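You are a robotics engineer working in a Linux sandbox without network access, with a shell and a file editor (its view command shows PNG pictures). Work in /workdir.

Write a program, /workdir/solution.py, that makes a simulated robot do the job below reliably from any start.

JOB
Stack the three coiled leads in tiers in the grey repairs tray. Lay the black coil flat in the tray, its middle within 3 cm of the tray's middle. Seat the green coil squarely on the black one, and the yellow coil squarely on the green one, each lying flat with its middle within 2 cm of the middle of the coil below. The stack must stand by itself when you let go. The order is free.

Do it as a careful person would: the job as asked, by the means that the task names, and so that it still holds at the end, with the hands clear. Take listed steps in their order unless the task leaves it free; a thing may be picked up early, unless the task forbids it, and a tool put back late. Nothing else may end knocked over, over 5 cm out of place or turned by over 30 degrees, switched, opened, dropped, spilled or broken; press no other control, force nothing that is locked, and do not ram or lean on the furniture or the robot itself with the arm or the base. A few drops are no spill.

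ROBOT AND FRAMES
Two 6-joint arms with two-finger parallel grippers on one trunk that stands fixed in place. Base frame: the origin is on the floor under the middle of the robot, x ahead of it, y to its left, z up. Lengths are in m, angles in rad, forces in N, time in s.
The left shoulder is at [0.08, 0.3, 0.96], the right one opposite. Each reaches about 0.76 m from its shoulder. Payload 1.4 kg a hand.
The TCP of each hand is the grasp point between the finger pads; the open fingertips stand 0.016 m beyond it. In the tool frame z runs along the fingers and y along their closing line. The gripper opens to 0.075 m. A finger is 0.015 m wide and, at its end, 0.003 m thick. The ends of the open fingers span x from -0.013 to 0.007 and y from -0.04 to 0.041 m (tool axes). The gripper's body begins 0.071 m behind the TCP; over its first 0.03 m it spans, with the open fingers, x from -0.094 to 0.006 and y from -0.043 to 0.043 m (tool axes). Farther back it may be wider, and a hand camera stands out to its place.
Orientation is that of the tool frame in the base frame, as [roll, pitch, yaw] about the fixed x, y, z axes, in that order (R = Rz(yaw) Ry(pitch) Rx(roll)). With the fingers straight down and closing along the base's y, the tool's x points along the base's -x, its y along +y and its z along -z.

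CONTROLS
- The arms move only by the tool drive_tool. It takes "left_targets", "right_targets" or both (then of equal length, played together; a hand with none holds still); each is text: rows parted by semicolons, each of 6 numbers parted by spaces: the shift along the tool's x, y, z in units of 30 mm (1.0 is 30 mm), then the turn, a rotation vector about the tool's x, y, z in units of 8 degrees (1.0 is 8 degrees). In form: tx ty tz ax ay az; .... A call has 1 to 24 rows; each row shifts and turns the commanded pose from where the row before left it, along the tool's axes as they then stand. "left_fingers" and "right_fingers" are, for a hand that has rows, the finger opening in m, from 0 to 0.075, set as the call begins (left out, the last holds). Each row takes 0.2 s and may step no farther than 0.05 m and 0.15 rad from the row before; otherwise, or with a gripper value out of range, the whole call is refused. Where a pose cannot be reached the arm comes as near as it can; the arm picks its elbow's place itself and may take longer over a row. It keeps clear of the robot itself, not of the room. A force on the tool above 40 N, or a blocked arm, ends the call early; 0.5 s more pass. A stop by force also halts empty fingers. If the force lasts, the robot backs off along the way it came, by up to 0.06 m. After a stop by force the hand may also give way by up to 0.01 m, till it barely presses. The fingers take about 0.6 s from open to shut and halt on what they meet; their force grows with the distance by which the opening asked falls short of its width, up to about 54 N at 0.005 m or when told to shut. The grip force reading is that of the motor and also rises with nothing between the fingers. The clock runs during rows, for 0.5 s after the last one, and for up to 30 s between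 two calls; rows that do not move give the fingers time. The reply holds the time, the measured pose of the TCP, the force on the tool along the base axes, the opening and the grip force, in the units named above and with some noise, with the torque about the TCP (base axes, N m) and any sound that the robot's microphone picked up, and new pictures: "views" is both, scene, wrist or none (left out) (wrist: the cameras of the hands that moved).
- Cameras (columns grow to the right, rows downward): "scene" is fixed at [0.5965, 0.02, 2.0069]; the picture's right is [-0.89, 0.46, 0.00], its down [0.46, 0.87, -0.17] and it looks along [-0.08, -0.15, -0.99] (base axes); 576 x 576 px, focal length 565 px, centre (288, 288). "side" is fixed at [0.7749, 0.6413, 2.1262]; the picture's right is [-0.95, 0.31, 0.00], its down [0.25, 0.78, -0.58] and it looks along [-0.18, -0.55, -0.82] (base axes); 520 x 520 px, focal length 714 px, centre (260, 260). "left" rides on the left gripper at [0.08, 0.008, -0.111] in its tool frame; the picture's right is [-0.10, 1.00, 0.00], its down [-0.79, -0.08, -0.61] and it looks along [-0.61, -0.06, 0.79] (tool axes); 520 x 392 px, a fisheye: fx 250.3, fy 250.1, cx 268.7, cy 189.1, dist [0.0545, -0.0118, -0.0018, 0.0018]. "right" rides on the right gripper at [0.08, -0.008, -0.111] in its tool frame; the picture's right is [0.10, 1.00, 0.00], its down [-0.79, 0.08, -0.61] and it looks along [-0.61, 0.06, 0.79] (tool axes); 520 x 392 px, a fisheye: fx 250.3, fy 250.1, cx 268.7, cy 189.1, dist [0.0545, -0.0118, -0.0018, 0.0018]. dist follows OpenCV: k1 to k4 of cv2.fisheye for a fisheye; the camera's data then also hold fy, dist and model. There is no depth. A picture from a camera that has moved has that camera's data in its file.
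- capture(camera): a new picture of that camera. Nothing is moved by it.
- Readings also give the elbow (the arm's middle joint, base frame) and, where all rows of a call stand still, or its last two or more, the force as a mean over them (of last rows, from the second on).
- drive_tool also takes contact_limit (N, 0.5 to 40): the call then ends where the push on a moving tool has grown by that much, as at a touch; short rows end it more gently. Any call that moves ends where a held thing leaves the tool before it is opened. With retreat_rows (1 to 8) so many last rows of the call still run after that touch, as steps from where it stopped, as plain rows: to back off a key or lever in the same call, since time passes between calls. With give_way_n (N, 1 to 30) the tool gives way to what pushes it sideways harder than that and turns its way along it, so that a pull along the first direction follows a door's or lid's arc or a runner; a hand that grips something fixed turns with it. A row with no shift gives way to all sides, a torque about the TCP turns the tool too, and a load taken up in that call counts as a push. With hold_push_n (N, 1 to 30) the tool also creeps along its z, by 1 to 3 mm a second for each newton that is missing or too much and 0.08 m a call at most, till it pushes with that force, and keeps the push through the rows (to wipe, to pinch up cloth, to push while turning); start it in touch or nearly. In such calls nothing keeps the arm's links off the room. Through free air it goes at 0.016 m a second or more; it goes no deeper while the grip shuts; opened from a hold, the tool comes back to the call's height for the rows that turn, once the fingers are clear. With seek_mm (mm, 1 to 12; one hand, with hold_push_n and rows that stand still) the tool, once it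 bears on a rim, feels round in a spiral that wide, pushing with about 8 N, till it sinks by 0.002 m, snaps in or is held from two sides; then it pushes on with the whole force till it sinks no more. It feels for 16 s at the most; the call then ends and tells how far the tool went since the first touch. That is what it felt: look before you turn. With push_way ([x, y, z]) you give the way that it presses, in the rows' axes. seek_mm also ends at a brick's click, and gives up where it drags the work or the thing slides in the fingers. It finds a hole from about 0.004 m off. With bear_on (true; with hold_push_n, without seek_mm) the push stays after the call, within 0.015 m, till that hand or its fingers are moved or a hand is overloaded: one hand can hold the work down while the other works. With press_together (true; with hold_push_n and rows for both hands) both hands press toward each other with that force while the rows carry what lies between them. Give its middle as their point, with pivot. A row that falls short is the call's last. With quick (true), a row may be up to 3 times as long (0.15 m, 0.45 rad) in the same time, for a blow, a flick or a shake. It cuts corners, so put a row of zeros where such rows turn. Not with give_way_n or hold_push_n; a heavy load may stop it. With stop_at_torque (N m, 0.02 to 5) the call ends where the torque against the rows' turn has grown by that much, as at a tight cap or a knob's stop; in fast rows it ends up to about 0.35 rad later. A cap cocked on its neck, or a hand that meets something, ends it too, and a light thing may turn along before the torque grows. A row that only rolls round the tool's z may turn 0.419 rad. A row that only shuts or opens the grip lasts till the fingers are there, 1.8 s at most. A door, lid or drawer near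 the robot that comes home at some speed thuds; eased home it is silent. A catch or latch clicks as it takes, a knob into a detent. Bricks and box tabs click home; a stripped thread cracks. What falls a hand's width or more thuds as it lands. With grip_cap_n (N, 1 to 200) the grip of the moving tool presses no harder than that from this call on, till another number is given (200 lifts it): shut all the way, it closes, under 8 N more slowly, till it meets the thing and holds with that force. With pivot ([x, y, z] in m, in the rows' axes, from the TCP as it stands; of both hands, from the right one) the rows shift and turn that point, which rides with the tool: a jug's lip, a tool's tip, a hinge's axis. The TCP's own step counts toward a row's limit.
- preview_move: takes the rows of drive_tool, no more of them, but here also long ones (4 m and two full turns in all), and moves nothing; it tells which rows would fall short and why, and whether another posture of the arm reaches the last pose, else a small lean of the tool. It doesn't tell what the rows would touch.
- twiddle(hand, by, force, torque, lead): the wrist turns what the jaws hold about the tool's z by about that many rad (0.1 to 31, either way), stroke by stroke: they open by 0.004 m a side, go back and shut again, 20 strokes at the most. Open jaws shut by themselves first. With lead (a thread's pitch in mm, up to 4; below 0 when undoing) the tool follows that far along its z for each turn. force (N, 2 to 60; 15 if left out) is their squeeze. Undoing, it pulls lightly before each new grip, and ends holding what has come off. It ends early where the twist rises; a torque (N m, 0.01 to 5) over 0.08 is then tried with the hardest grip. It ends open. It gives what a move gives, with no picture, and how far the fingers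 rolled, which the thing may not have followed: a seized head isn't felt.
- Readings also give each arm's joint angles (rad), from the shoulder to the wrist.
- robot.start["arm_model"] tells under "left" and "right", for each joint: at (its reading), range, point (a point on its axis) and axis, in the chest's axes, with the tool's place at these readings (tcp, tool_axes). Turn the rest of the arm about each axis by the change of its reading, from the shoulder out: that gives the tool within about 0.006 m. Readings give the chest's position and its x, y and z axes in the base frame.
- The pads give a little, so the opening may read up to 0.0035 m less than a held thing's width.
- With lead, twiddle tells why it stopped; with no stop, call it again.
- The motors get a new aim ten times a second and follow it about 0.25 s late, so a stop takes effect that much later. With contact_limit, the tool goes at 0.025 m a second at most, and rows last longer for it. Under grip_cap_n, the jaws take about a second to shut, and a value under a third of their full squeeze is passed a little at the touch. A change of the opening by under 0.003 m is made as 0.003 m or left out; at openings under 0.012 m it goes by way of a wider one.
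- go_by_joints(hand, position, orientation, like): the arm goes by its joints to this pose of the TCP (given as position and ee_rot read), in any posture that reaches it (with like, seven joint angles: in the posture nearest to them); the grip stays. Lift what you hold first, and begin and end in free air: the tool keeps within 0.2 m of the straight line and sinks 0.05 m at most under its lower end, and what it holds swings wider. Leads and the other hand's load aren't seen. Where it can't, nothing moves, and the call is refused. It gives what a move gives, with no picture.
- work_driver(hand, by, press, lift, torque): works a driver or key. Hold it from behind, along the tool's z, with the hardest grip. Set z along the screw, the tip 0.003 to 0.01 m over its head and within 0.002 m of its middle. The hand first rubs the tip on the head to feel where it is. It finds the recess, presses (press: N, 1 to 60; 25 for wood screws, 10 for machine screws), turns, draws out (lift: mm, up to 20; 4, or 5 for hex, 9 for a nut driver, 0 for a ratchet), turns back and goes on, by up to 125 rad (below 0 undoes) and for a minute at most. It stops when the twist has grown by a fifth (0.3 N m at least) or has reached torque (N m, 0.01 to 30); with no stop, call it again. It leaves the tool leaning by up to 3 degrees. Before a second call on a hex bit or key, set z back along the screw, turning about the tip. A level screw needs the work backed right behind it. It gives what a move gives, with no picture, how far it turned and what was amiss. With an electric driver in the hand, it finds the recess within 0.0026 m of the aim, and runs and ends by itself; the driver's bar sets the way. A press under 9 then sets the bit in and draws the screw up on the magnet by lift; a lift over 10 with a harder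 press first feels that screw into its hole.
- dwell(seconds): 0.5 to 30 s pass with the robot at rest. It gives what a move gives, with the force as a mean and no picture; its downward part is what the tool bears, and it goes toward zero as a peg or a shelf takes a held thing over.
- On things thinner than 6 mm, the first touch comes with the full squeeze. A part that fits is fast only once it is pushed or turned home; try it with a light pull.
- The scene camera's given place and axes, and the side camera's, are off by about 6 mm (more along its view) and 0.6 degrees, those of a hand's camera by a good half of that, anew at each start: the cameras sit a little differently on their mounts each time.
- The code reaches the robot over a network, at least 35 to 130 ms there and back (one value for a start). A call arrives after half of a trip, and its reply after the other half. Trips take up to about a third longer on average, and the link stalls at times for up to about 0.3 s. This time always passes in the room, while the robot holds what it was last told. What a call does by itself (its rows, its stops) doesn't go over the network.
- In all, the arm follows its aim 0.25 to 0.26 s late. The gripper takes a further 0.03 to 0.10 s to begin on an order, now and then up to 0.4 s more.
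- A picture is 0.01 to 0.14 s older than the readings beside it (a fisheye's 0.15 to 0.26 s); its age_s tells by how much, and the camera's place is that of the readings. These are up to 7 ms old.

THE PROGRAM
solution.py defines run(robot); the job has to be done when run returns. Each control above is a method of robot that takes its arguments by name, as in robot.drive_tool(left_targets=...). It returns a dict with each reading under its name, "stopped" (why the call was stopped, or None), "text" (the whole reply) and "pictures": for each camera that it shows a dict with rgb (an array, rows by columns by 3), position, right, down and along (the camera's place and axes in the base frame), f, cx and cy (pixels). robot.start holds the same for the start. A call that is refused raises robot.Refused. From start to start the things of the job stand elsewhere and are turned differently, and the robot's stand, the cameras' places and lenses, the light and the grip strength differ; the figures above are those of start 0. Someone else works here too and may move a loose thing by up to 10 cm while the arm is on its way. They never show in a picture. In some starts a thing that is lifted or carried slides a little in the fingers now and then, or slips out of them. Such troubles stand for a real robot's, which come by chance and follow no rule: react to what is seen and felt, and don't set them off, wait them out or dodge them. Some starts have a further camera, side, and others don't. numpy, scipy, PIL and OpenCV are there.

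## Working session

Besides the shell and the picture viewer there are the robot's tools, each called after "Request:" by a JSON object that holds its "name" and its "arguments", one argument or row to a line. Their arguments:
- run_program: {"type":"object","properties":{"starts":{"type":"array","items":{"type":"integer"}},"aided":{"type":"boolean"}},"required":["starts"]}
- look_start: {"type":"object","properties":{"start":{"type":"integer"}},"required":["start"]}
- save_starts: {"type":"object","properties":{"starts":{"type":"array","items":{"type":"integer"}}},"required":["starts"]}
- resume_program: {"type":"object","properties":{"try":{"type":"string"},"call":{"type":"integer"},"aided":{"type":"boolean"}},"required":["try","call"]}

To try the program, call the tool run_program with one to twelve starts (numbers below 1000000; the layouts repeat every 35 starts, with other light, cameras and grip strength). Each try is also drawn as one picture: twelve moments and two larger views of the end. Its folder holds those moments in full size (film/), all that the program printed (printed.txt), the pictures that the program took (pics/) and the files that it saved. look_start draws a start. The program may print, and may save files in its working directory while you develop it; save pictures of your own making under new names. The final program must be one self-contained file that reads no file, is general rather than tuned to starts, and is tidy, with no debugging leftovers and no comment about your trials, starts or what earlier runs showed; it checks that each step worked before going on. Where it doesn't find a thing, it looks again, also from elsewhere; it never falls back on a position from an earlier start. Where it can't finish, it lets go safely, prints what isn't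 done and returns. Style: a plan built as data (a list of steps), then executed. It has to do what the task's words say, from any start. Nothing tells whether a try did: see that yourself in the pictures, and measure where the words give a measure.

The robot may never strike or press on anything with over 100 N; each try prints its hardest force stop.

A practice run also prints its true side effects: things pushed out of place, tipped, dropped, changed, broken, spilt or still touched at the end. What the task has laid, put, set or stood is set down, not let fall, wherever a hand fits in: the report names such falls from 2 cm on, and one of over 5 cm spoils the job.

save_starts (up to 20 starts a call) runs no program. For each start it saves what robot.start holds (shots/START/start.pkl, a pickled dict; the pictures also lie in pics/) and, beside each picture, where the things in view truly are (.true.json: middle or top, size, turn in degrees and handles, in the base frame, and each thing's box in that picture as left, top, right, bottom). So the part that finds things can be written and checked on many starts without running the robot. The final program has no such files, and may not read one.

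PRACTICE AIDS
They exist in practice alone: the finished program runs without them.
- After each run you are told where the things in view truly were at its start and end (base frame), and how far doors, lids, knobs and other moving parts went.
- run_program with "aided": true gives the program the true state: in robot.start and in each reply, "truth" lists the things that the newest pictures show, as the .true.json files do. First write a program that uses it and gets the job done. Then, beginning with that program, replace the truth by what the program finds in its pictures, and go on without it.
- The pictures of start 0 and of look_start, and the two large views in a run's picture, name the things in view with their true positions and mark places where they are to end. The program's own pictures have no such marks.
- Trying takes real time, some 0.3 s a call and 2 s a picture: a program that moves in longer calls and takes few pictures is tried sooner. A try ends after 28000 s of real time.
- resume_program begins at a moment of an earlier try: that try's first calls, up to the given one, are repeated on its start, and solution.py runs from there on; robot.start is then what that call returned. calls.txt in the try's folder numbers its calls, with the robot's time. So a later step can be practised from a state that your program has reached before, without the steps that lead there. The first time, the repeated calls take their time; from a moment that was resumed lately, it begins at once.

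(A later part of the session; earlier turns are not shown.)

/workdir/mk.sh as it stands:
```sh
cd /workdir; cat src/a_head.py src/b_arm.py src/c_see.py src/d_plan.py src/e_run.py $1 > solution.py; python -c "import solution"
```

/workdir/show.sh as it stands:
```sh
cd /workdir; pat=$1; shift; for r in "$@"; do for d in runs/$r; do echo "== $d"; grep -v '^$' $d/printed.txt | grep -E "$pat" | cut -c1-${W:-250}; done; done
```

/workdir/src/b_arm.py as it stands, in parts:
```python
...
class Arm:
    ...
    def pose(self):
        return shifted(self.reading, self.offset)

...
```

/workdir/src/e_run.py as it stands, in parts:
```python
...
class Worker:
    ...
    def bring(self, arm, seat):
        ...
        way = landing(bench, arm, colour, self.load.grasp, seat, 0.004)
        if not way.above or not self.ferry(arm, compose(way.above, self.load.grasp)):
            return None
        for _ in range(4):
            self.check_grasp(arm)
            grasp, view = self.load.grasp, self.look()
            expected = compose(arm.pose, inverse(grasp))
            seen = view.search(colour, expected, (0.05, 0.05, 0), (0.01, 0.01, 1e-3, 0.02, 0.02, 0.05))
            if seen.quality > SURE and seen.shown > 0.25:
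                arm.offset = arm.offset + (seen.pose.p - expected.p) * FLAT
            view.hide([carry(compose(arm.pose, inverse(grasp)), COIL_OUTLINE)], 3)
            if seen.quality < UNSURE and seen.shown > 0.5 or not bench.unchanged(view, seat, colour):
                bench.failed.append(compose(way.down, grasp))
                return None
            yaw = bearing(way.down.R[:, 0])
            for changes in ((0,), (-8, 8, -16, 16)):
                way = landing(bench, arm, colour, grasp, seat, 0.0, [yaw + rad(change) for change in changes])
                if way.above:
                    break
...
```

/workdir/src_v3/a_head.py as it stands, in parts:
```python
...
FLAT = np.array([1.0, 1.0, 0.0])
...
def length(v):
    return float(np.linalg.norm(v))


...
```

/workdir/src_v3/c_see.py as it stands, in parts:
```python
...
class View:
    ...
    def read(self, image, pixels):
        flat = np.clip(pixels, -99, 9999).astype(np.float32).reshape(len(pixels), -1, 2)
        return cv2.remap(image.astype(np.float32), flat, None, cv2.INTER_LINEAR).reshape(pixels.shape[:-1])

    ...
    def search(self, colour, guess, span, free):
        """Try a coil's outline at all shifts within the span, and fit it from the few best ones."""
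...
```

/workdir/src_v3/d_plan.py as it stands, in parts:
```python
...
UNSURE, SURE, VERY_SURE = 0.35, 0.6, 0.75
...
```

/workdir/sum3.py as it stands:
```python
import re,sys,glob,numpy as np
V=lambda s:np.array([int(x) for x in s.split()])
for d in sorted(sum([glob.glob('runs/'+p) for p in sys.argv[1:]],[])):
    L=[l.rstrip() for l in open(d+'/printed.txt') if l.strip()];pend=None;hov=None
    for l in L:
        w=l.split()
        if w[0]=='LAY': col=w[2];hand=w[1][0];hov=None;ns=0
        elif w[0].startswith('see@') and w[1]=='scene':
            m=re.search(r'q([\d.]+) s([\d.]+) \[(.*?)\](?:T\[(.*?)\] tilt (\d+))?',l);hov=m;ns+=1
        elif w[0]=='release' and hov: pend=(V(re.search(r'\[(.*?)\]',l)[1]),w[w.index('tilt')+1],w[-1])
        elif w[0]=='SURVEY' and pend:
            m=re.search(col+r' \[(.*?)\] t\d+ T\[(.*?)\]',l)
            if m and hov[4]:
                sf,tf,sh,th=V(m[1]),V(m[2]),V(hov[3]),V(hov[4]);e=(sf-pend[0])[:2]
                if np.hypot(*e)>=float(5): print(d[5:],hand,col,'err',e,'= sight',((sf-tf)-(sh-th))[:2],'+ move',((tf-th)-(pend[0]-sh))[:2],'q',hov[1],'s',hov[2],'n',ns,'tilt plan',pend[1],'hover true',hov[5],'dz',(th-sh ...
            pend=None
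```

```bash
cd /workdir && sh show.sh 'see@8[25] scene' 024_start43; sh show.sh 'scene.*q0.(81|51) ' 020_start87; python - <<'E'
p='src/e_run.py';s=open(p).read()
old='''            if seen.quality > SURE and seen.shown > 0.25:
                arm.offset = arm.offset + (seen.pose.p - expected.p) * FLAT
'''
new='''            astray = (seen.pose.p - expected.p) * FLAT
            if seen.quality > np.interp(length(astray), (0.02, 0.035), (UNSURE, SURE)) and seen.shown > 0.25:
                arm.offset = arm.offset + astray
'''
assert old in s
open(p,'w').write(s.replace(old,new))
E
sh mk.sh dbg.py
```

```text
== runs/024_start43
    see@82 scene green d [8 -2 0] [-0. -0. -0.] q0.61 s0.45 [686 -117 1028]T[681 -97 1017] tilt 7
    see@85 scene green d [4 -2 0] [-0. -0. -0.] q0.48 s0.33 [683 -120 987]T[674 -99 978] tilt 3
== runs/020_start87
    see@18 scene black d [9 4 0] [-0. -0.  0.] q0.81 s0.28 [440 114 979]T[429 115 980] tilt 6
    see@21 scene black d [4 2 0] [-0. -0.  0.] q0.51 s0.18 [433 112 942]T[418 112 941] tilt 1
```

Request:
{"name": "run_program", "arguments": {
  "starts": [1402,1404,1408,1410,1413,1415,1417,1418,1423,1425,1428,1434],
  "aided": true
}}

```text
start 1402: the program ran to its end; ended at 158 s after 91 calls; force stops 0; side effects: none; picture: runs/025_start1402/film.png
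truly, at the start (base frame, m): coiled lead middle [0.456, 0.111, 0.915], turned 162.0 degrees; repairs tray top [0.481, -0.15, 0.904], turned -90.0 degrees; coiled lead middle [0.444, -0.396, 0.915], turned 91.0 degrees; coiled lead middle [0.696, -0.302, 0.915], turned -10.0 degrees; offcut of cable middle [0.438, -0.603, 0.883]; channel four level knob middle [0.564, 0.369, 0.944], turned to 110.0 degrees (shut 0.0, open 270.0); channel three level knob middle [0.564, 0.419, 0.944], turned to 160.0 degrees (shut 0.0, open 270.0); repairs tray middle [0.481, -0.15, 0.925], turned -90.0 degrees; channel four bass knob middle [0.607, 0.369, 0.944], turned to 70.0 degrees (shut 0.0, open 270.0); channel two level knob middle [0.564, 0.469, 0.944], turned to 135.0 degrees (shut 0.0, open 270.0); channel three bass knob middle [0.607, 0.419, 0.944], turned to 110.0 degrees (shut 0.0, open 270.0); channel one level knob middle [0.564, 0.519, 0.944], turned to 70.0 degrees (shut 0.0, open 270.0); channel two bass knob middle [0.607, 0.469, 0.944], turned to 160.0 degrees (shut 0.0, open 270.0); small mixer middle [0.626, 0.444, 0.917], turned -90.0 degrees; channel four treble knob middle [0.65, 0.369, 0.944], turned to 135.0 degrees (shut 0.0, open 270.0); channel three treble knob middle [0.65, 0.419, 0.944], turned to 70.0 degrees (shut 0.0, open 270.0)
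truly, at the end (base frame, m): coiled lead middle [0.475, -0.149, 0.919], turned 150.0 degrees; repairs tray top [0.483, -0.151, 0.904], turned -90.0 degrees; coiled lead middle [0.478, -0.148, 0.95], turned 57.0 degrees; coiled lead middle [0.479, -0.146, 0.98], turned -26.0 degrees; repairs tray middle [0.483, -0.151, 0.925], turned -90.0 degrees; channel four level knob middle [0.564, 0.369, 0.944], turned to 110.0 degrees (shut 0.0, open 270.0); channel three level knob middle [0.564, 0.419, 0.944], turned to 160.0 degrees (shut 0.0, open 270.0); channel two level knob middle [0.564, 0.469, 0.944], turned to 135.0 degrees (shut 0.0, open 270.0); channel four bass knob middle [0.607, 0.369, 0.944], turned to 70.0 degrees (shut 0.0, open 270.0); offcut of cable middle [0.438, -0.603, 0.883]; channel three bass knob middle [0.607, 0.419, 0.944], turned to 110.0 degrees (shut 0.0, open 270.0); channel one level knob middle [0.564, 0.519, 0.944], turned to 70.0 degrees (shut 0.0, open 270.0); channel two bass knob middle [0.607, 0.469, 0.944], turned to 160.0 degrees (shut 0.0, open 270.0); case lid middle [0.182, -0.717, 1.06], turned to 0.0 degrees (shut 0.0, open 88.0); channel four treble knob middle [0.65, 0.369, 0.944], turned to 135.0 degrees (shut 0.0, open 270.0); small mixer middle [0.626, 0.444, 0.917], turned -90.0 degrees
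truly, parts that move: channel four level knob turns from 0 (shut) to 270 (open) degrees: 110 at the start, 110 to 110 on the way, 110 at the end; channel three level knob turns from 0 (shut) to 270 (open) degrees: 160 at the start, 160 to 160 on the way, 160 at the end; channel four bass knob turns from 0 (shut) to 270 (open) degrees: 70 at the start, 70 to 70 on the way, 70 at the end; channel two level knob turns from 0 (shut) to 270 (open) degrees: 135 at the start, 135 to 135 on the way, 135 at the end; channel three bass knob turns from 0 (shut) to 270 (open) degrees: 110 at the start, 110 to 110 on the way, 110 at the end; channel one level knob turns from 0 (shut) to 270 (open) degrees: 70 at the start, 70 to 70 on the way, 70 at the end; channel two bass knob turns from 0 (shut) to 270 (open) degrees: 160 at the start, 160 to 160 on the way, 160 at the end; channel four treble knob turns from 0 (shut) to 270 (open) degrees: 135 at the start, 135 to 135 on the way, 135 at the end

start 1404: the program ran to its end; ended at 162 s after 88 calls; force stops 0; side effects: none; picture: runs/025_start1404/film.png
truly, at the start (base frame, m): coiled lead middle [0.671, 0.304, 0.915], turned -39.0 degrees; repairs tray top [0.62, 0.022, 0.904], turned -90.0 degrees; coiled lead middle [0.512, -0.237, 0.915], turned 149.0 degrees; coiled lead middle [0.791, -0.32, 0.915], turned -131.0 degrees; offcut of cable middle [0.488, -0.553, 0.883]; case lid middle [0.232, -0.667, 1.06], turned to 0.0 degrees (shut 0.0, open 88.0); repairs tray middle [0.62, 0.022, 0.925], turned -90.0 degrees
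truly, at the end (base frame, m): coiled lead middle [0.618, 0.019, 0.919], turned -65.0 degrees; repairs tray top [0.626, 0.02, 0.904], turned -89.0 degrees; coiled lead middle [0.615, 0.019, 0.95], turned -163.0 degrees; coiled lead middle [0.617, 0.022, 0.98], turned -71.0 degrees; case lid middle [0.232, -0.667, 1.06], turned to 0.0 degrees (shut 0.0, open 88.0); offcut of cable middle [0.488, -0.553, 0.883]; rear case latch middle [0.321, -0.676, 1.174], turned to -0.0 degrees (shut 0.0, open 80.0)
truly, parts that move: case lid turns from 0 (shut) to 88 (open) degrees: 0 at the start, 0 to 0 on the way, 0 at the end; rear case latch turns from 0 (shut) to 80 (open) degrees: -0 at the start, -0 to -0 on the way, -0 at the end; channel four level knob turns from 0 (shut) to 270 (open) degrees: 110 at the start, 110 to 110 on the way, 110 at the end; channel four bass knob turns from 0 (shut) to 270 (open) degrees: 70 at the start, 70 to 70 on the way, 70 at the end; channel four treble knob turns from 0 (shut) to 270 (open) degrees: 135 at the start, 135 to 135 on the way, 135 at the end; channel three level knob turns from 0 (shut) to 270 (open) degrees: 160 at the start, 160 to 160 on the way, 160 at the end; channel three bass knob turns from 0 (shut) to 270 (open) degrees: 110 at the start, 110 to 110 on the way, 110 at the end; channel four input slides from 0 (shut) to 0 (open) mm: -0 at the start, -0 to -0 on the way, -0 at the end

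start 1408: the program ran to its end; ended at 259 s after 144 calls; force stops 0; side effects: none; picture: runs/025_start1408/film.png
truly, at the start (base frame, m): coiled lead middle [0.673, 0.14, 0.915], turned -81.0 degrees; repairs tray top [0.673, -0.1, 0.904], turned -90.0 degrees; coiled lead middle [0.581, -0.429, 0.915], turned 63.0 degrees; coiled lead middle [0.798, -0.355, 0.915], turned 84.0 degrees; offcut of cable middle [0.388, -0.553, 0.883]; case lid middle [0.132, -0.667, 1.06], turned to 0.0 degrees (shut 0.0, open 88.0); microphone case middle [0.149, -0.746, 1.074], turned -168.0 degrees; manual middle [0.566, -0.72, 0.904], turned -76.0 degrees; foil pack middle [0.21, -0.755, 0.715], turned -80.0 degrees
truly, at the end (base frame, m): coiled lead middle [0.666, -0.097, 0.919], turned 114.0 degrees; repairs tray top [0.675, -0.099, 0.904], turned -90.0 degrees; coiled lead middle [0.665, -0.095, 0.95], turned 86.0 degrees; coiled lead middle [0.665, -0.093, 0.98], turned 80.0 degrees; offcut of cable middle [0.388, -0.553, 0.883]; case lid middle [0.132, -0.667, 1.06], turned to 0.0 degrees (shut 0.0, open 88.0)
truly, parts that move: case lid turns from 0 (shut) to 88 (open) degrees: 0 at the start, 0 to 0 on the way, 0 at the end; channel four level knob turns from 0 (shut) to 270 (open) degrees: 110 at the start, 110 to 110 on the way, 110 at the end; channel four bass knob turns from 0 (shut) to 270 (open) degrees: 70 at the start, 70 to 70 on the way, 70 at the end; channel three level knob turns from 0 (shut) to 270 (open) degrees: 160 at the start, 160 to 160 on the way, 160 at the end; channel four treble knob turns from 0 (shut) to 270 (open) degrees: 135 at the start, 135 to 135 on the way, 135 at the end; channel three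 bass knob turns from 0 (shut) to 270 (open) degrees: 110 at the start, 110 to 110 on the way, 110 at the end; channel three treble knob turns from 0 (shut) to 270 (open) degrees: 70 at the start, 70 to 70 on the way, 70 at the end; channel two level knob turns from 0 (shut) to 270 (open) degrees: 135 at the start, 135 to 135 on the way, 135 at the end

start 1410: the program ran to its end; ended at 166 s after 96 calls; force stops 0; side effects: none; picture: runs/025_start1410/film.png
truly, at the start (base frame, m): coiled lead middle [0.515, 0.331, 0.915], turned 81.0 degrees; repairs tray top [0.52, 0.091, 0.904], turned -90.0 degrees; coiled lead middle [0.434, -0.165, 0.915], turned 23.0 degrees; coiled lead middle [0.732, -0.053, 0.915], turned 107.0 degrees; case lid middle [0.132, -0.567, 1.06], turned to 0.0 degrees (shut 0.0, open 88.0); offcut of cable middle [0.388, -0.453, 0.883]; foil pack middle [0.21, -0.655, 0.715], turned -80.0 degrees; channel four level knob middle [0.603, 0.61, 0.944], turned to 110.0 degrees (shut 0.0, open 270.0); manual middle [0.566, -0.62, 0.904], turned -76.0 degrees; remote control middle [0.576, -0.65, 0.915], turned -20.0 degrees; channel four bass knob middle [0.646, 0.61, 0.944], turned to 70.0 degrees (shut 0.0, open 270.0); channel two level knob middle [0.603, 0.71, 0.944], turned to 135.0 degrees (shut 0.0, open 270.0)
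truly, at the end (base frame, m): coiled lead middle [0.53, 0.091, 0.919], turned 119.0 degrees; repairs tray top [0.521, 0.091, 0.904], turned -90.0 degrees; coiled lead middle [0.531, 0.089, 0.95], turned -48.0 degrees; coiled lead middle [0.532, 0.087, 0.98], turned 123.0 degrees; offcut of cable middle [0.388, -0.453, 0.883]; case lid middle [0.132, -0.567, 1.06], turned to 0.0 degrees (shut 0.0, open 88.0); repairs tray middle [0.521, 0.091, 0.925], turned -90.0 degrees; microphone case middle [0.149, -0.646, 1.074], turned -168.0 degrees
truly, parts that move: case lid turns from 0 (shut) to 88 (open) degrees: 0 at the start, 0 to 0 on the way, 0 at the end; channel four level knob turns from 0 (shut) to 270 (open) degrees: 110 at the start, 110 to 110 on the way, 110 at the end; channel four bass knob turns from 0 (shut) to 270 (open) degrees: 70 at the start, 70 to 70 on the way, 70 at the end; channel two level knob turns from 0 (shut) to 270 (open) degrees: 135 at the start, 135 to 135 on the way, 135 at the end; channel four treble knob turns from 0 (shut) to 270 (open) degrees: 135 at the start, 135 to 135 on the way, 135 at the end; channel four input slides from 0 (shut) to 0 (open) mm: -0 at the start, -0 to -0 on the way, -0 at the end; channel three treble knob turns from 0 (shut) to 270 (open) degrees: 70 at the start, 70 to 70 on the way, 70 at the end; channel three input slides from 0 (shut) to 0 (open) mm: -0 at the start, -0 to -0 on the way, -0 at the end

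start 1413: the program ran to its end; ended at 156 s after 91 calls; force stops 0; side effects: none; picture: runs/025_start1413/film.png
truly, at the start (base frame, m): coiled lead middle [0.527, 0.205, 0.915], turned -82.0 degrees; repairs tray top [0.52, -0.122, 0.904], turned -90.0 degrees; coiled lead middle [0.46, -0.371, 0.918], turned -90.0 degrees; coiled lead middle [0.786, -0.389, 0.915], turned 20.0 degrees; case lid middle [0.132, -0.567, 1.06], turned to 0.0 degrees (shut 0.0, open 88.0); rear case latch middle [0.221, -0.576, 1.174], turned to -0.0 degrees (shut 0.0, open 80.0); offcut of cable middle [0.387, -0.453, 0.883]; microphone case middle [0.149, -0.646, 1.074], turned -168.0 degrees; channel four level knob middle [0.603, 0.397, 0.944], turned to 110.0 degrees (shut 0.0, open 270.0); channel three level knob middle [0.603, 0.447, 0.944], turned to 160.0 degrees (shut 0.0, open 270.0); channel four bass knob middle [0.646, 0.397, 0.944], turned to 70.0 degrees (shut 0.0, open 270.0); channel two level knob middle [0.603, 0.497, 0.944], turned to 135.0 degrees (shut 0.0, open 270.0); foil pack middle [0.21, -0.655, 0.715], turned -80.0 degrees; channel three bass knob middle [0.646, 0.447, 0.944], turned to 110.0 degrees (shut 0.0, open 270.0); manual middle [0.566, -0.62, 0.904], turned -76.0 degrees; channel one level knob middle [0.603, 0.547, 0.944], turned to 70.0 degrees (shut 0.0, open 270.0)
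truly, at the end (base frame, m): coiled lead middle [0.521, -0.128, 0.919], turned -40.0 degrees; repairs tray top [0.522, -0.123, 0.904], turned -90.0 degrees; coiled lead middle [0.521, -0.128, 0.95], turned -124.0 degrees; coiled lead middle [0.519, -0.128, 0.98], turned 23.0 degrees; offcut of cable middle [0.385, -0.45, 0.883]; case lid middle [0.132, -0.567, 1.06], turned to 0.0 degrees (shut 0.0, open 88.0); rear case latch middle [0.221, -0.576, 1.174], turned to -0.0 degrees (shut 0.0, open 80.0); repairs tray middle [0.522, -0.123, 0.925], turned -90.0 degrees; microphone case middle [0.149, -0.646, 1.074], turned -168.0 degrees; channel four level knob middle [0.603, 0.397, 0.944], turned to 110.0 degrees (shut 0.0, open 270.0); channel three level knob middle [0.603, 0.447, 0.944], turned to 160.0 degrees (shut 0.0, open 270.0); channel two level knob middle [0.603, 0.497, 0.944], turned to 135.0 degrees (shut 0.0, open 270.0); channel four bass knob middle [0.646, 0.397, 0.944], turned to 70.0 degrees (shut 0.0, open 270.0); channel three bass knob middle [0.646, 0.447, 0.944], turned to 110.0 degrees (shut 0.0, open 270.0); channel one level knob middle [0.603, 0.547, 0.944], turned to 70.0 degrees (shut 0.0, open 270.0)
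truly, parts that move: case lid turns from 0 (shut) to 88 (open) degrees: 0 at the start, 0 to 0 on the way, 0 at the end; rear case latch turns from 0 (shut) to 80 (open) degrees: -0 at the start, -0 to -0 on the way, -0 at the end; channel four level knob turns from 0 (shut) to 270 (open) degrees: 110 at the start, 110 to 110 on the way, 110 at the end; channel three level knob turns from 0 (shut) to 270 (open) degrees: 160 at the start, 160 to 160 on the way, 160 at the end; channel four bass knob turns from 0 (shut) to 270 (open) degrees: 70 at the start, 70 to 70 on the way, 70 at the end; channel two level knob turns from 0 (shut) to 270 (open) degrees: 135 at the start, 135 to 135 on the way, 135 at the end; channel three bass knob turns from 0 (shut) to 270 (open) degrees: 110 at the start, 110 to 110 on the way, 110 at the end; channel one level knob turns from 0 (shut) to 270 (open) degrees: 70 at the start, 70 to 70 on the way, 70 at the end

start 1415: the program ran to its end; ended at 187 s after 106 calls; force stops 0; side effects: none; picture: runs/025_start1415/film.png
truly, at the start (base frame, m): coiled lead middle [0.566, 0.353, 0.915], turned 133.0 degrees; repairs tray top [0.57, -0.005, 0.904], turned -90.0 degrees; coiled lead middle [0.455, -0.286, 0.915], turned 119.0 degrees; coiled lead middle [0.686, -0.31, 0.915], turned 125.0 degrees; offcut of cable middle [0.438, -0.503, 0.883]; case lid middle [0.182, -0.617, 1.06], turned to 0.0 degrees (shut 0.0, open 88.0); repairs tray middle [0.57, -0.005, 0.925], turned -90.0 degrees; channel four level knob middle [0.653, 0.514, 0.944], turned to 110.0 degrees (shut 0.0, open 270.0); rear case latch middle [0.271, -0.626, 1.174], turned to -0.0 degrees (shut 0.0, open 80.0); channel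 three level knob middle [0.653, 0.564, 0.944], turned to 160.0 degrees (shut 0.0, open 270.0); foil pack middle [0.26, -0.705, 0.715], turned -80.0 degrees
truly, at the end (base frame, m): coiled lead middle [0.573, -0.008, 0.919], turned 126.0 degrees; repairs tray top [0.576, -0.001, 0.904], turned -90.0 degrees; coiled lead middle [0.576, -0.013, 0.95], turned 66.0 degrees; coiled lead middle [0.573, -0.012, 0.98], turned -173.0 degrees; offcut of cable middle [0.438, -0.503, 0.883]; case lid middle [0.182, -0.617, 1.06], turned to 0.0 degrees (shut 0.0, open 88.0); rear case latch middle [0.271, -0.626, 1.174], turned to -0.0 degrees (shut 0.0, open 80.0); front case latch middle [0.104, -0.662, 1.174], turned to -0.0 degrees (shut 0.0, open 80.0); microphone case middle [0.199, -0.696, 1.074], turned -168.0 degrees
truly, parts that move: case lid turns from 0 (shut) to 88 (open) degrees: 0 at the start, 0 to 0 on the way, 0 at the end; channel four level knob turns from 0 (shut) to 270 (open) degrees: 110 at the start, 110 to 110 on the way, 110 at the end; rear case latch turns from 0 (shut) to 80 (open) degrees: -0 at the start, -0 to -0 on the way, -0 at the end; channel three level knob turns from 0 (shut) to 270 (open) degrees: 160 at the start, 160 to 160 on the way, 160 at the end; front case latch turns from 0 (shut) to 80 (open) degrees: -0 at the start, -0 to -0 on the way, -0 at the end; channel four bass knob turns from 0 (shut) to 270 (open) degrees: 70 at the start, 70 to 70 on the way, 70 at the end; channel three bass knob turns from 0 (shut) to 270 (open) degrees: 110 at the start, 110 to 110 on the way, 110 at the end; channel four treble knob turns from 0 (shut) to 270 (open) degrees: 135 at the start, 135 to 135 on the way, 135 at the end

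start 1417: the program ran to its end; ended at 186 s after 105 calls; force stops 0; side effects: none; picture: runs/025_start1417/film.png
truly, at the start (base frame, m): coiled lead middle [0.58, 0.335, 0.915], turned -72.0 degrees; repairs tray top [0.697, 0.0, 0.904], turned -90.0 degrees; coiled lead middle [0.499, -0.273, 0.915], turned 93.0 degrees; coiled lead middle [0.802, -0.327, 0.915], turned 80.0 degrees; case lid middle [0.132, -0.567, 1.06], turned to 0.0 degrees (shut 0.0, open 88.0); offcut of cable middle [0.388, -0.453, 0.883]; microphone case middle [0.149, -0.646, 1.074], turned -168.0 degrees; foil pack middle [0.21, -0.655, 0.715], turned -80.0 degrees; headphones middle [0.1, -0.816, 1.074], turned -22.0 degrees; manual middle [0.566, -0.62, 0.904], turned -76.0 degrees; remote control middle [0.576, -0.65, 0.915], turned -20.0 degrees
truly, at the end (base frame, m): coiled lead middle [0.681, 0.006, 0.919], turned -77.0 degrees; repairs tray top [0.697, 0.0, 0.904], turned -90.0 degrees; coiled lead middle [0.675, 0.007, 0.95], turned 52.0 degrees; coiled lead middle [0.668, 0.006, 0.98], turned 105.0 degrees; offcut of cable middle [0.388, -0.453, 0.883]; case lid middle [0.132, -0.567, 1.06], turned to 0.0 degrees (shut 0.0, open 88.0); microphone case middle [0.149, -0.646, 1.074], turned -168.0 degrees
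truly, parts that move: case lid turns from 0 (shut) to 88 (open) degrees: 0 at the start, 0 to 0 on the way, 0 at the end; channel four level knob turns from 0 (shut) to 270 (open) degrees: 110 at the start, 110 to 110 on the way, 110 at the end; channel three level knob turns from 0 (shut) to 270 (open) degrees: 160 at the start, 160 to 160 on the way, 160 at the end; channel four bass knob turns from 0 (shut) to 270 (open) degrees: 70 at the start, 70 to 70 on the way, 70 at the end; channel two level knob turns from 0 (shut) to 270 (open) degrees: 135 at the start, 135 to 135 on the way, 135 at the end; channel three bass knob turns from 0 (shut) to 270 (open) degrees: 110 at the start, 110 to 110 on the way, 110 at the end; channel four treble knob turns from 0 (shut) to 270 (open) degrees: 135 at the start, 135 to 135 on the way, 135 at the end; channel two bass knob turns from 0 (shut) to 270 (open) degrees: 160 at the start, 160 to 160 on the way, 160 at the end

start 1418: the program ran to its end; ended at 355 s after 196 calls; force stops 0; side effects: none; picture: runs/025_start1418/film.png
truly, at the start (base frame, m): coiled lead middle [0.568, 0.376, 0.915], turned -114.0 degrees; repairs tray top [0.675, 0.05, 0.904], turned -90.0 degrees; coiled lead middle [0.65, -0.193, 0.915], turned -5.0 degrees; coiled lead middle [0.833, -0.298, 0.915], turned -81.0 degrees; offcut of cable middle [0.438, -0.403, 0.883]; case lid middle [0.182, -0.517, 1.06], turned to 0.0 degrees (shut 0.0, open 88.0); foil pack middle [0.26, -0.605, 0.715], turned -80.0 degrees; rear case latch middle [0.271, -0.526, 1.174], turned to -0.0 degrees (shut 0.0, open 80.0); microphone case middle [0.199, -0.596, 1.074], turned -168.0 degrees; manual middle [0.616, -0.57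, 0.904], turned -76.0 degrees; channel four level knob middle [0.758, 0.569, 0.944], turned to 110.0 degrees (shut 0.0, open 270.0); remote control middle [0.626, -0.6, 0.915], turned -20.0 degrees; channel three level knob middle [0.758, 0.619, 0.944], turned to 160.0 degrees (shut 0.0, open 270.0)
truly, at the end (base frame, m): coiled lead middle [0.66, 0.049, 0.919], turned -106.0 degrees; repairs tray top [0.675, 0.051, 0.904], turned -90.0 degrees; coiled lead middle [0.662, 0.051, 0.95], turned -20.0 degrees; coiled lead middle [0.66, 0.053, 0.98], turned 73.0 degrees; case lid middle [0.182, -0.517, 1.06], turned to 0.0 degrees (shut 0.0, open 88.0); offcut of cable middle [0.438, -0.403, 0.883]; rear case latch middle [0.271, -0.526, 1.174], turned to -0.0 degrees (shut 0.0, open 80.0); microphone case middle [0.199, -0.596, 1.074], turned -168.0 degrees; foil pack middle [0.26, -0.605, 0.715], turned -80.0 degrees
truly, parts that move: case lid turns from 0 (shut) to 88 (open) degrees: 0 at the start, 0 to 0 on the way, 0 at the end; rear case latch turns from 0 (shut) to 80 (open) degrees: -0 at the start, -0 to -0 on the way, -0 at the end; channel four level knob turns from 0 (shut) to 270 (open) degrees: 110 at the start, 110 to 110 on the way, 110 at the end; channel three level knob turns from 0 (shut) to 270 (open) degrees: 160 at the start, 160 to 160 on the way, 160 at the end; channel four bass knob turns from 0 (shut) to 270 (open) degrees: 70 at the start, 70 to 70 on the way, 70 at the end; channel three bass knob turns from 0 (shut) to 270 (open) degrees: 110 at the start, 110 to 110 on the way, 110 at the end; channel two level knob turns from 0 (shut) to 270 (open) degrees: 135 at the start, 135 to 135 on the way, 135 at the end; channel four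 treble knob turns from 0 (shut) to 270 (open) degrees: 135 at the start, 135 to 135 on the way, 135 at the end

start 1423: the program ran to its end; ended at 300 s after 175 calls; force stops 0; side effects: none; picture: runs/025_start1423/film.png
truly, at the start (base frame, m): coiled lead middle [0.468, 0.513, 0.915], turned 21.0 degrees; repairs tray top [0.57, 0.178, 0.904], turned -90.0 degrees; coiled lead middle [0.549, -0.166, 0.915], turned -178.0 degrees; coiled lead middle [0.751, -0.117, 0.915], turned 6.0 degrees; offcut of cable middle [0.438, -0.453, 0.883]; case lid middle [0.182, -0.567, 1.06], turned to 0.0 degrees (shut 0.0, open 88.0); foil pack middle [0.26, -0.655, 0.715], turned -80.0 degrees; channel four level knob middle [0.653, 0.697, 0.944], turned to 110.0 degrees (shut 0.0, open 270.0); channel three level knob middle [0.653, 0.747, 0.944], turned to 160.0 degrees (shut 0.0, open 270.0); microphone case middle [0.199, -0.646, 1.074], turned -168.0 degrees; channel two level knob middle [0.653, 0.797, 0.944], turned to 135.0 degrees (shut 0.0, open 270.0); manual middle [0.616, -0.62, 0.904], turned -76.0 degrees; channel four bass knob middle [0.696, 0.697, 0.944], turned to 70.0 degrees (shut 0.0, open 270.0)
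truly, at the end (base frame, m): coiled lead middle [0.572, 0.176, 0.919], turned -73.0 degrees; repairs tray top [0.574, 0.177, 0.904], turned -90.0 degrees; coiled lead middle [0.571, 0.179, 0.95], turned -122.0 degrees; coiled lead middle [0.568, 0.181, 0.98], turned -169.0 degrees; case lid middle [0.182, -0.567, 1.06], turned to 0.0 degrees (shut 0.0, open 88.0); offcut of cable middle [0.438, -0.453, 0.883]; rear case latch middle [0.271, -0.576, 1.174], turned to -0.0 degrees (shut 0.0, open 80.0); repairs tray middle [0.574, 0.177, 0.925], turned -90.0 degrees; microphone case middle [0.199, -0.646, 1.074], turned -168.0 degrees
truly, parts that move: case lid turns from 0 (shut) to 88 (open) degrees: 0 at the start, 0 to 0 on the way, 0 at the end; channel four level knob turns from 0 (shut) to 270 (open) degrees: 110 at the start, 110 to 110 on the way, 110 at the end; channel three level knob turns from 0 (shut) to 270 (open) degrees: 160 at the start, 160 to 160 on the way, 160 at the end; channel two level knob turns from 0 (shut) to 270 (open) degrees: 135 at the start, 135 to 135 on the way, 135 at the end; channel four bass knob turns from 0 (shut) to 270 (open) degrees: 70 at the start, 70 to 70 on the way, 70 at the end; channel three bass knob turns from 0 (shut) to 270 (open) degrees: 110 at the start, 110 to 110 on the way, 110 at the end; channel three treble knob turns from 0 (shut) to 270 (open) degrees: 70 at the start, 70 to 70 on the way, 70 at the end; channel four input slides from 0 (shut) to 0 (open) mm: -0 at the start, -0 to -0 on the way, -0 at the end

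start 1425: the program ran to its end; ended at 127 s after 78 calls; force stops 0; side effects: none; picture: runs/025_start1425/film.png
truly, at the start (base frame, m): coiled lead middle [0.525, 0.19, 0.915], turned -44.0 degrees; repairs tray top [0.52, -0.148, 0.904], turned -90.0 degrees; coiled lead middle [0.442, -0.459, 0.915], turned -139.0 degrees; coiled lead middle [0.684, -0.418, 0.915], turned 21.0 degrees; channel four level knob middle [0.603, 0.371, 0.944], turned to 110.0 degrees (shut 0.0, open 270.0); channel three level knob middle [0.603, 0.421, 0.944], turned to 160.0 degrees (shut 0.0, open 270.0); channel two level knob middle [0.603, 0.471, 0.944], turned to 135.0 degrees (shut 0.0, open 270.0); offcut of cable middle [0.388, -0.753, 0.883]; channel four bass knob middle [0.646, 0.371, 0.944], turned to 70.0 degrees (shut 0.0, open 270.0); boom forearm middle [0.199, 0.545, 1.275], turned to -0.0 degrees (shut -40.0, open 60.0); channel three bass knob middle [0.646, 0.421, 0.944], turned to 110.0 degrees (shut 0.0, open 270.0); channel one level knob middle [0.603, 0.521, 0.944], turned to 70.0 degrees (shut 0.0, open 270.0); channel two bass knob middle [0.646, 0.471, 0.944], turned to 160.0 degrees (shut 0.0, open 270.0); channel four treble knob middle [0.689, 0.371, 0.944], turned to 135.0 degrees (shut 0.0, open 270.0); small mixer middle [0.665, 0.446, 0.917], turned -90.0 degrees; channel three treble knob middle [0.689, 0.421, 0.944], turned to 70.0 degrees (shut 0.0, open 270.0)
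truly, at the end (base frame, m): coiled lead middle [0.516, -0.148, 0.919], turned 14.0 degrees; repairs tray top [0.522, -0.149, 0.904], turned -90.0 degrees; coiled lead middle [0.513, -0.149, 0.949], turned -56.0 degrees; coiled lead middle [0.512, -0.146, 0.98], turned -15.0 degrees; repairs tray middle [0.522, -0.149, 0.925], turned -90.0 degrees; boom forearm middle [0.199, 0.545, 1.275], turned to -0.0 degrees (shut -40.0, open 60.0); channel four level knob middle [0.603, 0.371, 0.944], turned to 110.0 degrees (shut 0.0, open 270.0); channel three level knob middle [0.603, 0.421, 0.944], turned to 160.0 degrees (shut 0.0, open 270.0); channel two level knob middle [0.603, 0.471, 0.944], turned to 135.0 degrees (shut 0.0, open 270.0); channel four bass knob middle [0.646, 0.371, 0.944], turned to 70.0 degrees (shut 0.0, open 270.0); channel three bass knob middle [0.646, 0.421, 0.944], turned to 110.0 degrees (shut 0.0, open 270.0); channel one level knob middle [0.603, 0.521, 0.944], turned to 70.0 degrees (shut 0.0, open 270.0); channel two bass knob middle [0.646, 0.471, 0.944], turned to 160.0 degrees (shut 0.0, open 270.0)
truly, parts that move: channel four level knob turns from 0 (shut) to 270 (open) degrees: 110 at the start, 110 to 110 on the way, 110 at the end; channel three level knob turns from 0 (shut) to 270 (open) degrees: 160 at the start, 160 to 160 on the way, 160 at the end; channel two level knob turns from 0 (shut) to 270 (open) degrees: 135 at the start, 135 to 135 on the way, 135 at the end; channel four bass knob turns from 0 (shut) to 270 (open) degrees: 70 at the start, 70 to 70 on the way, 70 at the end; boom forearm turns from -40 (shut) to 60 (open) degrees: -0 at the start, -0 to -0 on the way, -0 at the end; channel three bass knob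 turns from 0 (shut) to 270 (open) degrees: 110 at the start, 110 to 110 on the way, 110 at the end; channel one level knob turns from 0 (shut) to 270 (open) degrees: 70 at the start, 70 to 70 on the way, 70 at the end; channel two bass knob turns from 0 (shut) to 270 (open) degrees: 160 at the start, 160 to 160 on the way, 160 at the end

start 1428: the program ran to its end; ended at 152 s after 87 calls; force stops 0; side effects: none; picture: runs/025_start1428/film.png
truly, at the start (base frame, m): coiled lead middle [0.592, 0.351, 0.915], turned -87.0 degrees; repairs tray top [0.52, 0.142, 0.904], turned -90.0 degrees; coiled lead middle [0.411, -0.136, 0.915], turned 149.0 degrees; coiled lead middle [0.679, -0.23, 0.915], turned -119.0 degrees; case lid middle [0.132, -0.617, 1.06], turned to 0.0 degrees (shut 0.0, open 88.0); offcut of cable middle [0.388, -0.503, 0.883]; microphone case middle [0.149, -0.696, 1.074], turned -168.0 degrees; repairs tray middle [0.52, 0.142, 0.925], turned -90.0 degrees; foil pack middle [0.21, -0.705, 0.715], turned -80.0 degrees; manual middle [0.566, -0.67, 0.904], turned -76.0 degrees; headphone stand middle [0.1, -0.866, 1.056], turned -22.0 degrees; headphones middle [0.1, -0.866, 1.074], turned -22.0 degrees; remote control middle [0.576, -0.7, 0.915], turned -20.0 degrees
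truly, at the end (base frame, m): coiled lead middle [0.525, 0.144, 0.919], turned -66.0 degrees; repairs tray top [0.522, 0.14, 0.904], turned -90.0 degrees; coiled lead middle [0.523, 0.14, 0.949], turned 86.0 degrees; coiled lead middle [0.518, 0.137, 0.98], turned -82.0 degrees; offcut of cable middle [0.388, -0.503, 0.883]; repairs tray middle [0.522, 0.14, 0.925], turned -90.0 degrees; case lid middle [0.132, -0.617, 1.06], turned to 0.0 degrees (shut 0.0, open 88.0); microphone case middle [0.149, -0.696, 1.074], turned -168.0 degrees
truly, parts that move: case lid turns from 0 (shut) to 88 (open) degrees: 0 at the start, 0 to 0 on the way, 0 at the end; channel four level knob turns from 0 (shut) to 270 (open) degrees: 110 at the start, 110 to 110 on the way, 110 at the end; channel four bass knob turns from 0 (shut) to 270 (open) degrees: 70 at the start, 70 to 70 on the way, 70 at the end; channel four treble knob turns from 0 (shut) to 270 (open) degrees: 135 at the start, 135 to 135 on the way, 135 at the end; channel four input slides from 0 (shut) to 0 (open) mm: -0 at the start, -0 to -0 on the way, -0 at the end; channel three level knob turns from 0 (shut) to 270 (open) degrees: 160 at the start, 160 to 160 on the way, 160 at the end; channel three bass knob turns from 0 (shut) to 270 (open) degrees: 110 at the start, 110 to 110 on the way, 110 at the end; channel three treble knob turns from 0 (shut) to 270 (open) degrees: 70 at the start, 70 to 70 on the way, 70 at the end

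start 1434: the program ran to its end; ended at 189 s after 114 calls; force stops 0; side effects: none; picture: runs/025_start1434/film.png
truly, at the start (base frame, m): coiled lead middle [0.495, 0.234, 0.915], turned 61.0 degrees; repairs tray top [0.52, -0.061, 0.904], turned -90.0 degrees; coiled lead middle [0.46, -0.31, 0.918], turned -90.0 degrees; coiled lead middle [0.799, -0.266, 0.915], turned -145.0 degrees; case lid middle [0.132, -0.567, 1.06], turned to 0.1 degrees (shut 0.0, open 88.0); rear case latch middle [0.221, -0.576, 1.174], turned to -0.0 degrees (shut 0.0, open 80.0); offcut of cable middle [0.388, -0.453, 0.883]; microphone case middle [0.149, -0.646, 1.074], turned -168.0 degrees; front case latch middle [0.054, -0.612, 1.174], turned to -0.0 degrees (shut 0.0, open 80.0); channel four level knob middle [0.603, 0.457, 0.944], turned to 110.0 degrees (shut 0.0, open 270.0); headphone stand middle [0.1, -0.816, 1.056], turned -22.0 degrees; foil pack middle [0.21, -0.655, 0.715], turned -80.0 degrees; headphones middle [0.1, -0.816, 1.074], turned -22.0 degrees; channel three level knob middle [0.603, 0.507, 0.944], turned to 160.0 degrees (shut 0.0, open 270.0); channel four bass knob middle [0.646, 0.457, 0.944], turned to 70.0 degrees (shut 0.0, open 270.0); manual middle [0.566, -0.62, 0.904], turned -76.0 degrees
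truly, at the end (base frame, m): coiled lead middle [0.522, -0.065, 0.919], turned 113.0 degrees; repairs tray top [0.523, -0.065, 0.904], turned -90.0 degrees; coiled lead middle [0.518, -0.068, 0.95], turned -139.0 degrees; coiled lead middle [0.517, -0.069, 0.98], turned 175.0 degrees; offcut of cable middle [0.388, -0.452, 0.883]; case lid middle [0.132, -0.567, 1.06], turned to 0.1 degrees (shut 0.0, open 88.0); rear case latch middle [0.221, -0.576, 1.174], turned to -0.0 degrees (shut 0.0, open 80.0); microphone case middle [0.149, -0.646, 1.074], turned -168.0 degrees; repairs tray middle [0.523, -0.065, 0.925], turned -90.0 degrees; front case latch middle [0.054, -0.612, 1.174], turned to -0.0 degrees (shut 0.0, open 80.0); channel four level knob middle [0.603, 0.457, 0.944], turned to 110.0 degrees (shut 0.0, open 270.0); channel three level knob middle [0.603, 0.507, 0.944], turned to 160.0 degrees (shut 0.0, open 270.0); channel four bass knob middle [0.646, 0.457, 0.944], turned to 70.0 degrees (shut 0.0, open 270.0)
truly, parts that move: case lid turns from 0 (shut) to 88 (open) degrees: 0.1 at the start, 0.1 to 0.1 on the way, 0.1 at the end; rear case latch turns from 0 (shut) to 80 (open) degrees: -0 at the start, -0 to -0 on the way, -0 at the end; front case latch turns from 0 (shut) to 80 (open) degrees: -0 at the start, -0 to -0 on the way, -0 at the end; channel four level knob turns from 0 (shut) to 270 (open) degrees: 110 at the start, 110 to 110 on the way, 110 at the end; channel three level knob turns from 0 (shut) to 270 (open) degrees: 160 at the start, 160 to 160 on the way, 160 at the end; channel four bass knob turns from 0 (shut) to 270 (open) degrees: 70 at the start, 70 to 70 on the way, 70 at the end; channel four treble knob turns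 from 0 (shut) to 270 (open) degrees: 135 at the start, 135 to 135 on the way, 135 at the end; channel three bass knob turns from 0 (shut) to 270 (open) degrees: 110 at the start, 110 to 110 on the way, 110 at the end
```

```bash
cd /workdir && python sum.py '025*'; python sum3.py '025*'; W=210 sh show.sh 'TAKE|DRAW|LAY|->|!!|CHANGED|PUT|SURVEY|wrist' 025_start1418 | sed 's/ T\[[^]]*\] tilt [0-9]*//g' | head -70
```

```text
025_start1402 [6, 1, 2] Tlb x Tlb t0/h7 Trg t0/h4 Dry Try t0/h-1 91 clock 157.4
025_start1404 [13, 1, 4] Tlb t0/h3 Trg t0/h7 Dry Try t2/h5 88 clock 161.6
025_start1408 [12, 2, 3] Tlb x Dlb Tlb via t0/h2 Trb t0/h11 Trg t0/h4 Dry Try t4/h5 144 clock 259.2
025_start1410 [7, 3, 6] Tlb x Tlb t0/h12 Trg t0/h6 Dry Try t0/h4 96 clock 165.4
025_start1413 [2, 1, 2] Tlb x Tlb t2/h6 Trg t0/h-1 Dry Try t0/h-1 91 clock 155.6
025_start1415 [12, 9, 1] Tlb x Tlb SLIP BACK x Tlb t2/h3 Trg t0/h15 Try SLIP BACK x Try t0/h2 106 clock 186.9
025_start1417 [18, 6, 4] Tlb SLIP BACK x Tlb t10/h4 Trg t10/h0 Dry Try t12/h-1 105 clock 186.1
025_start1418 [15, 2, 4] Tlb t6/h-1 Trg via SLIP BACK x Trg t14/h8 Dry Dry Try via t0/h-1 Tly x Try via SLIP BACK x Tly x Try via t0/h1 Tly t4/h2 196 clock 355.3
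025_start1423 [3, 1, 1] Tlb t0/h-2 Trg via t0/h-1 Tlg t0/h-1 Dry Try via t0/h0 Tly x Try via t0/h0 Try via SLIP BACK x Tly t0/h-1 175 clock 300.1
025_start1425 [3, 4, 2] Tlb t0/h5 Trg t0/h0 Try t0/h5 78 clock 126.5
025_start1428 [6, 3, 7] Tlb x Tlb t0/h5 Trg t0/h3 Try t2/h3 87 clock 151.4
025_start1434 [1, 3, 3] Tlb t0/h11 Trg t0/h-3 Dry Try SLIP BACK x Dry Try t0/h3 114 clock 188.9
025_start1404 l black err [ 5 -1] = sight [1 2] + move [ 4 -3] q 0.82 s 0.62 n 2 tilt plan 0 hover true 1 dz -3 h 3
025_start1404 r yellow err [5 2] = sight [ 3 -2] + move [2 4] q 0.95 s 0.63 n 2 tilt plan 2 hover true 3 dz -5 h 5
025_start1408 r black err [5 1] = sight [4 2] + move [ 1 -1] q 0.80 s 0.40 n 2 tilt plan 0 hover true 3 dz -12 h 11
025_start1410 l black err [8 0] = sight [6 1] + move [ 2 -1] q 0.83 s 0.45 n 3 tilt plan 0 hover true 6 dz -13 h 12
025_start1410 r yellow err [ 6 -2] = sight [ 7 -2] + move [-1  0] q 0.86 s 0.63 n 2 tilt plan 0 hover true 1 dz -4 h 4
025_start1415 r green err [ 9 -2] = sight [ 4 -4] + move [5 2] q 0.96 s 0.63 n 2 tilt plan 0 hover true 7 dz -17 h 15
025_start1418 r green err [9 4] = sight [1 0] + move [8 4] q 0.89 s 0.72 n 2 tilt plan 14 hover true 17 dz -7 h 8
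025_start1428 l black err [6 2] = sight [2 2] + move [4 0] q 0.76 s 0.53 n 2 tilt plan 0 hover true 5 dz -3 h 5
025_start1428 r yellow err [-5 -3] = sight [0 0] + move [-5 -3] q 0.95 s 0.68 n 2 tilt plan 2 hover true 5 dz -2 h 3
025_start1434 l black err [ 3 -4] = sight [0 0] + move [ 3 -4] q 0.95 s 0.67 n 2 tilt plan 0 hover true 6 dz -11 h 11
== runs/025_start1418
SURVEY call 5 t10 tray [685 59]  | black [581 382 915] t0 | green [661 -180 915] t0 | yellow [845 -287 915] t0
 TAKE left black angle -155 pitch 47 reach 0.507
    see@7 wrist black d [-4 -1 6] [-1. -2.  0.] q0.96 s1.00 
    see@9 wrist black d [0 -1 2] [-1. -2. -0.] q0.96 s0.95 
   take -> True w 0.0236 err [1 1 4] read z 932 F [0.2, -0.1, 1.6]
 LAY left black tray
   lay -> True
SURVEY call 31 t52 tray [685 58]  | green [661 -180 915] t0 | yellow [844 -287 915] t0 | black [670 58 919] t0
 TAKE right green angle 151 pitch 47 reach 0.592
    see@34 wrist green d [-15 -9 -3] [ 0. -0.  0.] q0.95 s0.63 
    see@36 wrist green d [1 -3 -1] [ 0. -0.  0.] q0.95 s0.73 
   take -> True w 0.0184 err [1 1 3] read z 923 F [-3.9, 0.5, 1.3]
 LAY right green [0.49  0.05  0.915]
      !! call 41 ['stopped in row 8 (right hand): the held thing left the tool; the commanded pose is now the measured one']
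   PUT BACK w 0.0
   lay -> False
SURVEY call 45 t78 tray [685 59]  | yellow [845 -287 915] t0 | black [670 58 919] t0 | green [635 -142 915] t0
 TAKE right green angle 151 pitch 47 reach 0.560
    see@48 wrist green d [-1 3 -1] [-0. -0.  0.] q0.98 s0.77 
   take -> True w 0.0176 err [-1 1 3] read z 921 F [4.7, -0.4, -0.2]
 LAY right green black
   lay -> True
SURVEY call 71 t127 tray [685 59]  | yellow [845 -287 915] t0 | black [670 58 919] t0 | green [672 59 949] t0
 DRAW right yellow pitch 61 roll 95 [-120 -1 0] reach 0.758
    see@74 wrist yellow d [0 2 12] [ 1. -3. -0.] q0.98 s0.80 
   draw -> True
SURVEY call 82 t154 tray [685 59]  | yellow [725 -284 915] t0 | black [670 58 919] t0 | green [672 59 949] t0
 DRAW right yellow pitch 43 roll 0 [-87 -1 0] reach 0.637
    see@85 wrist yellow d [-6 0 -3] [-3. -1. -0.] q0.97 s1.00 
    see@87 wrist yellow d [1 -3 1] [-3. -1. -0.] q1.00 s0.93 
   draw -> True
SURVEY call 95 t180 tray [685 59]  | yellow [634 -285 915] t0 | black [670 58 919] t0 | green [672 59 949] t0
 TAKE right yellow angle -33 pitch 42 reach 0.541
    see@97 wrist yellow d [4 -2 0] [-2. -1. -0.] q0.97 s0.95 
   take -> True w 0.0185 err [0 0 0] read z 926 F [0.4, -0.6, 2.7]
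 LAY right yellow [ 0.47  -0.05   0.915]
   lay -> True
SURVEY call 116 t212 tray [685 59]  | black [670 58 919] t0 | green [672 59 949] t0 | yellow [469 -51 915] t0
 TAKE left yellow angle 29 pitch 47 reach 0.531
    see@119 wrist yellow d [-10 -4 5] [-4. -3. -0.] q0.99 s0.97 
    see@121 wrist yellow d [0 -2 0] [-4. -3.  0.] q0.98 s0.97 
   take -> False w 0.0425 err [3 1 18] read z 953 F [-1.8, 2.4, 5.1]
SURVEY call 128 t234 tray [685 59]  | black [670 58 919] t0 | green [672 59 949] t0 | yellow [471 -50 915] t0
 TAKE right yellow angle -25 pitch 47 reach 0.446
    see@130 wrist yellow d [-2 -2 -2] [-1.  0.  0.] q0.98 s1.00 
   take -> True w 0.0193 err [3 -1 0] read z 924 F [0.4, 0.6, 2.2]
 LAY right yellow [ 0.47  -0.01   0.915]
      !! call 135 ['stopped in row 5 (right hand): the held thing left the tool; the commanded pose is now the measured one']
   PUT BACK w 0.0
   lay -> False
SURVEY call 138 t253 tray [685 59]  | black [670 58 919] t0 | green [672 59 949] t0 | yellow [477 -52 915] t0
 TAKE left yellow angle 29 pitch 47 reach 0.532
    see@141 wrist yellow d [1 0 -1] [-4. -3.  0.] q0.94 s0.98 
   take -> False w 0.0425 err [0 1 13] read z 948 F [-3.9, 2.6, 3.3]
SURVEY call 148 t278 tray [685 59]  | black [670 58 919] t0 | green [672 59 949] t0 | yellow [480 -51 915] t0
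 TAKE right yellow angle -25 pitch 47 reach 0.450
    see@150 wrist yellow d [0 -1 0] [-1.  0. -0.] q0.95 s1.00 
   take -> True w 0.0218 err [1 0 -5] read z 919 F [-1.7, -0.6, 1.6]
 LAY right yellow [ 0.47  -0.01   0.915]
   lay -> True
SURVEY call 171 t310 tray [685 59]  | black [670 58 919] t0 | green [672 59 949] t0 | yellow [469 -9 915] t0
 TAKE left yellow angle 29 pitch 47 reach 0.498
    see@174 wrist yellow d [1 0 -2] [-4. -2.  0.] q1.00 s0.98 
   take -> True w 0.0236 err [0 0 5] read z 939 F [-0.9, 0.9, 2.1]
 LAY left yellow green
   lay -> True
SURVEY call 196 t355 tray [685 59]  | black [670 58 919] t0 | green [672 59 949] t0 | yellow [670 62 979] t0
```

```bash
cd /workdir && cat > t34.py <<'E'
import glob,re,collections
C=collections.defaultdict(list)
for d in sorted(glob.glob('runs/01[89]*')+glob.glob('runs/02[0145]*')):
    L=[l.rstrip() for l in open(d+'/printed.txt') if l.strip()];cur=None
    for l in L:
        w=l.split()
        if w[0]=='TAKE': cur=(w[2],int(w[4]),int(w[6]),w[1][0]);desc=False
        elif cur and w[0]=='take':
            e=[int(x) for x in re.search(r'err \[(.*?)\]',l)[1].split()]
            if w[2]=='True' or (abs(e[2])<30): C[cur[1]].append('%s%s%d:%s%d/%d'%(cur[3],cur[0][0],cur[2],'' if w[2]=='True' else 'X',e[2],1e3*float(w[4])))
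            cur=None
for a in sorted(C):
    x=C[a];bad=[y for y in x if 'X' in y or int(y.split(':')[1].split('/')[0])>4]
    print(a,'(deg %d)'%((a-90+180)%360-180),len(x),bad)
E
python t34.py; ls runs/025_start1418/pics | grep left.png | tr '\n' ' '
```

```text
-173 (deg 97) 1 []
-164 (deg 106) 2 []
-155 (deg 115) 24 ['lb47:X20/42']
-147 (deg 123) 3 ['lb47:X25/41']
-139 (deg 131) 4 ['ry47:5/19']
-33 (deg -123) 4 []
-25 (deg -115) 18 ['lg47:5/19', 'ry42:6/14', 'rg66:5/19']
-16 (deg -106) 5 ['rb47:X25/41']
20 (deg -70) 6 ['ly47:6/22']
29 (deg -61) 36 ['ly47:X18/42', 'ly47:X13/42', 'ly47:5/23', 'ry47:5/14']
37 (deg -53) 2 []
45 (deg -45) 5 []
53 (deg -37) 2 []
61 (deg -29) 3 ['lb42:X16/42', 'lb42:X17/42', 'lb42:X16/42']
68 (deg -22) 1 []
76 (deg -14) 20 []
83 (deg -7) 7 ['rg35:6/21']
90 (deg 0) 9 []
97 (deg 7) 9 []
104 (deg 14) 20 ['lb42:X9/42']
112 (deg 22) 1 []
127 (deg 37) 1 []
135 (deg 45) 2 ['ry47:X19/42']
143 (deg 53) 4 []
151 (deg 61) 43 ['ry47:5/15', 'lb47:6/16', 'ry47:6/14', 'lb35:5/17', 'ry42:5/14']
160 (deg 70) 9 ['lg47:X12/41', 'lg47:X8/41']
169 (deg 79) 1 ['lb35:X29/42']
178 (deg 88) 2 []
000_left.png 009_left.png 011_left.png 015_left.png 018_left.png 022_left.png 025_left.png 141_left.png 143_left.png 163_left.png 196_left.png 201_left.png 203_left.png 207_left.png 210_left.png 
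```

```bash
cd /workdir && sh mk.sh && wc -l solution.py && awk 'length>120{print FILENAME": "FNR}' solution.py; grep -nE 'truth|open\(|pickle|print\(|dbg|start [0-9]|trial' solution.py; python - <<'E'
import ast,re,collections
s=open('solution.py').read();t=ast.parse(s)
names=collections.Counter(re.findall(r'[A-Za-z_]\w*',s))
print('used once:',[n.name for n in ast.walk(t) if isinstance(n,(ast.FunctionDef,ast.ClassDef)) and names[n.name]<2]+[n.id for n in ast.walk(t) if isinstance(n,ast.Name) and isinstance(n.ctx,ast.Store) and names[n.id]<2])
E
cp solution.py final_candidate_1.py
```

```text
1239 solution.py
1234:        print("Not found:", name)
1237:        print("Not done: the %s coil is not seated on the %s" % (colour, below if below == "tray" else below + " coil"))
1239:        print("Done: black, green and yellow are stacked in the tray.")
used once: []
```

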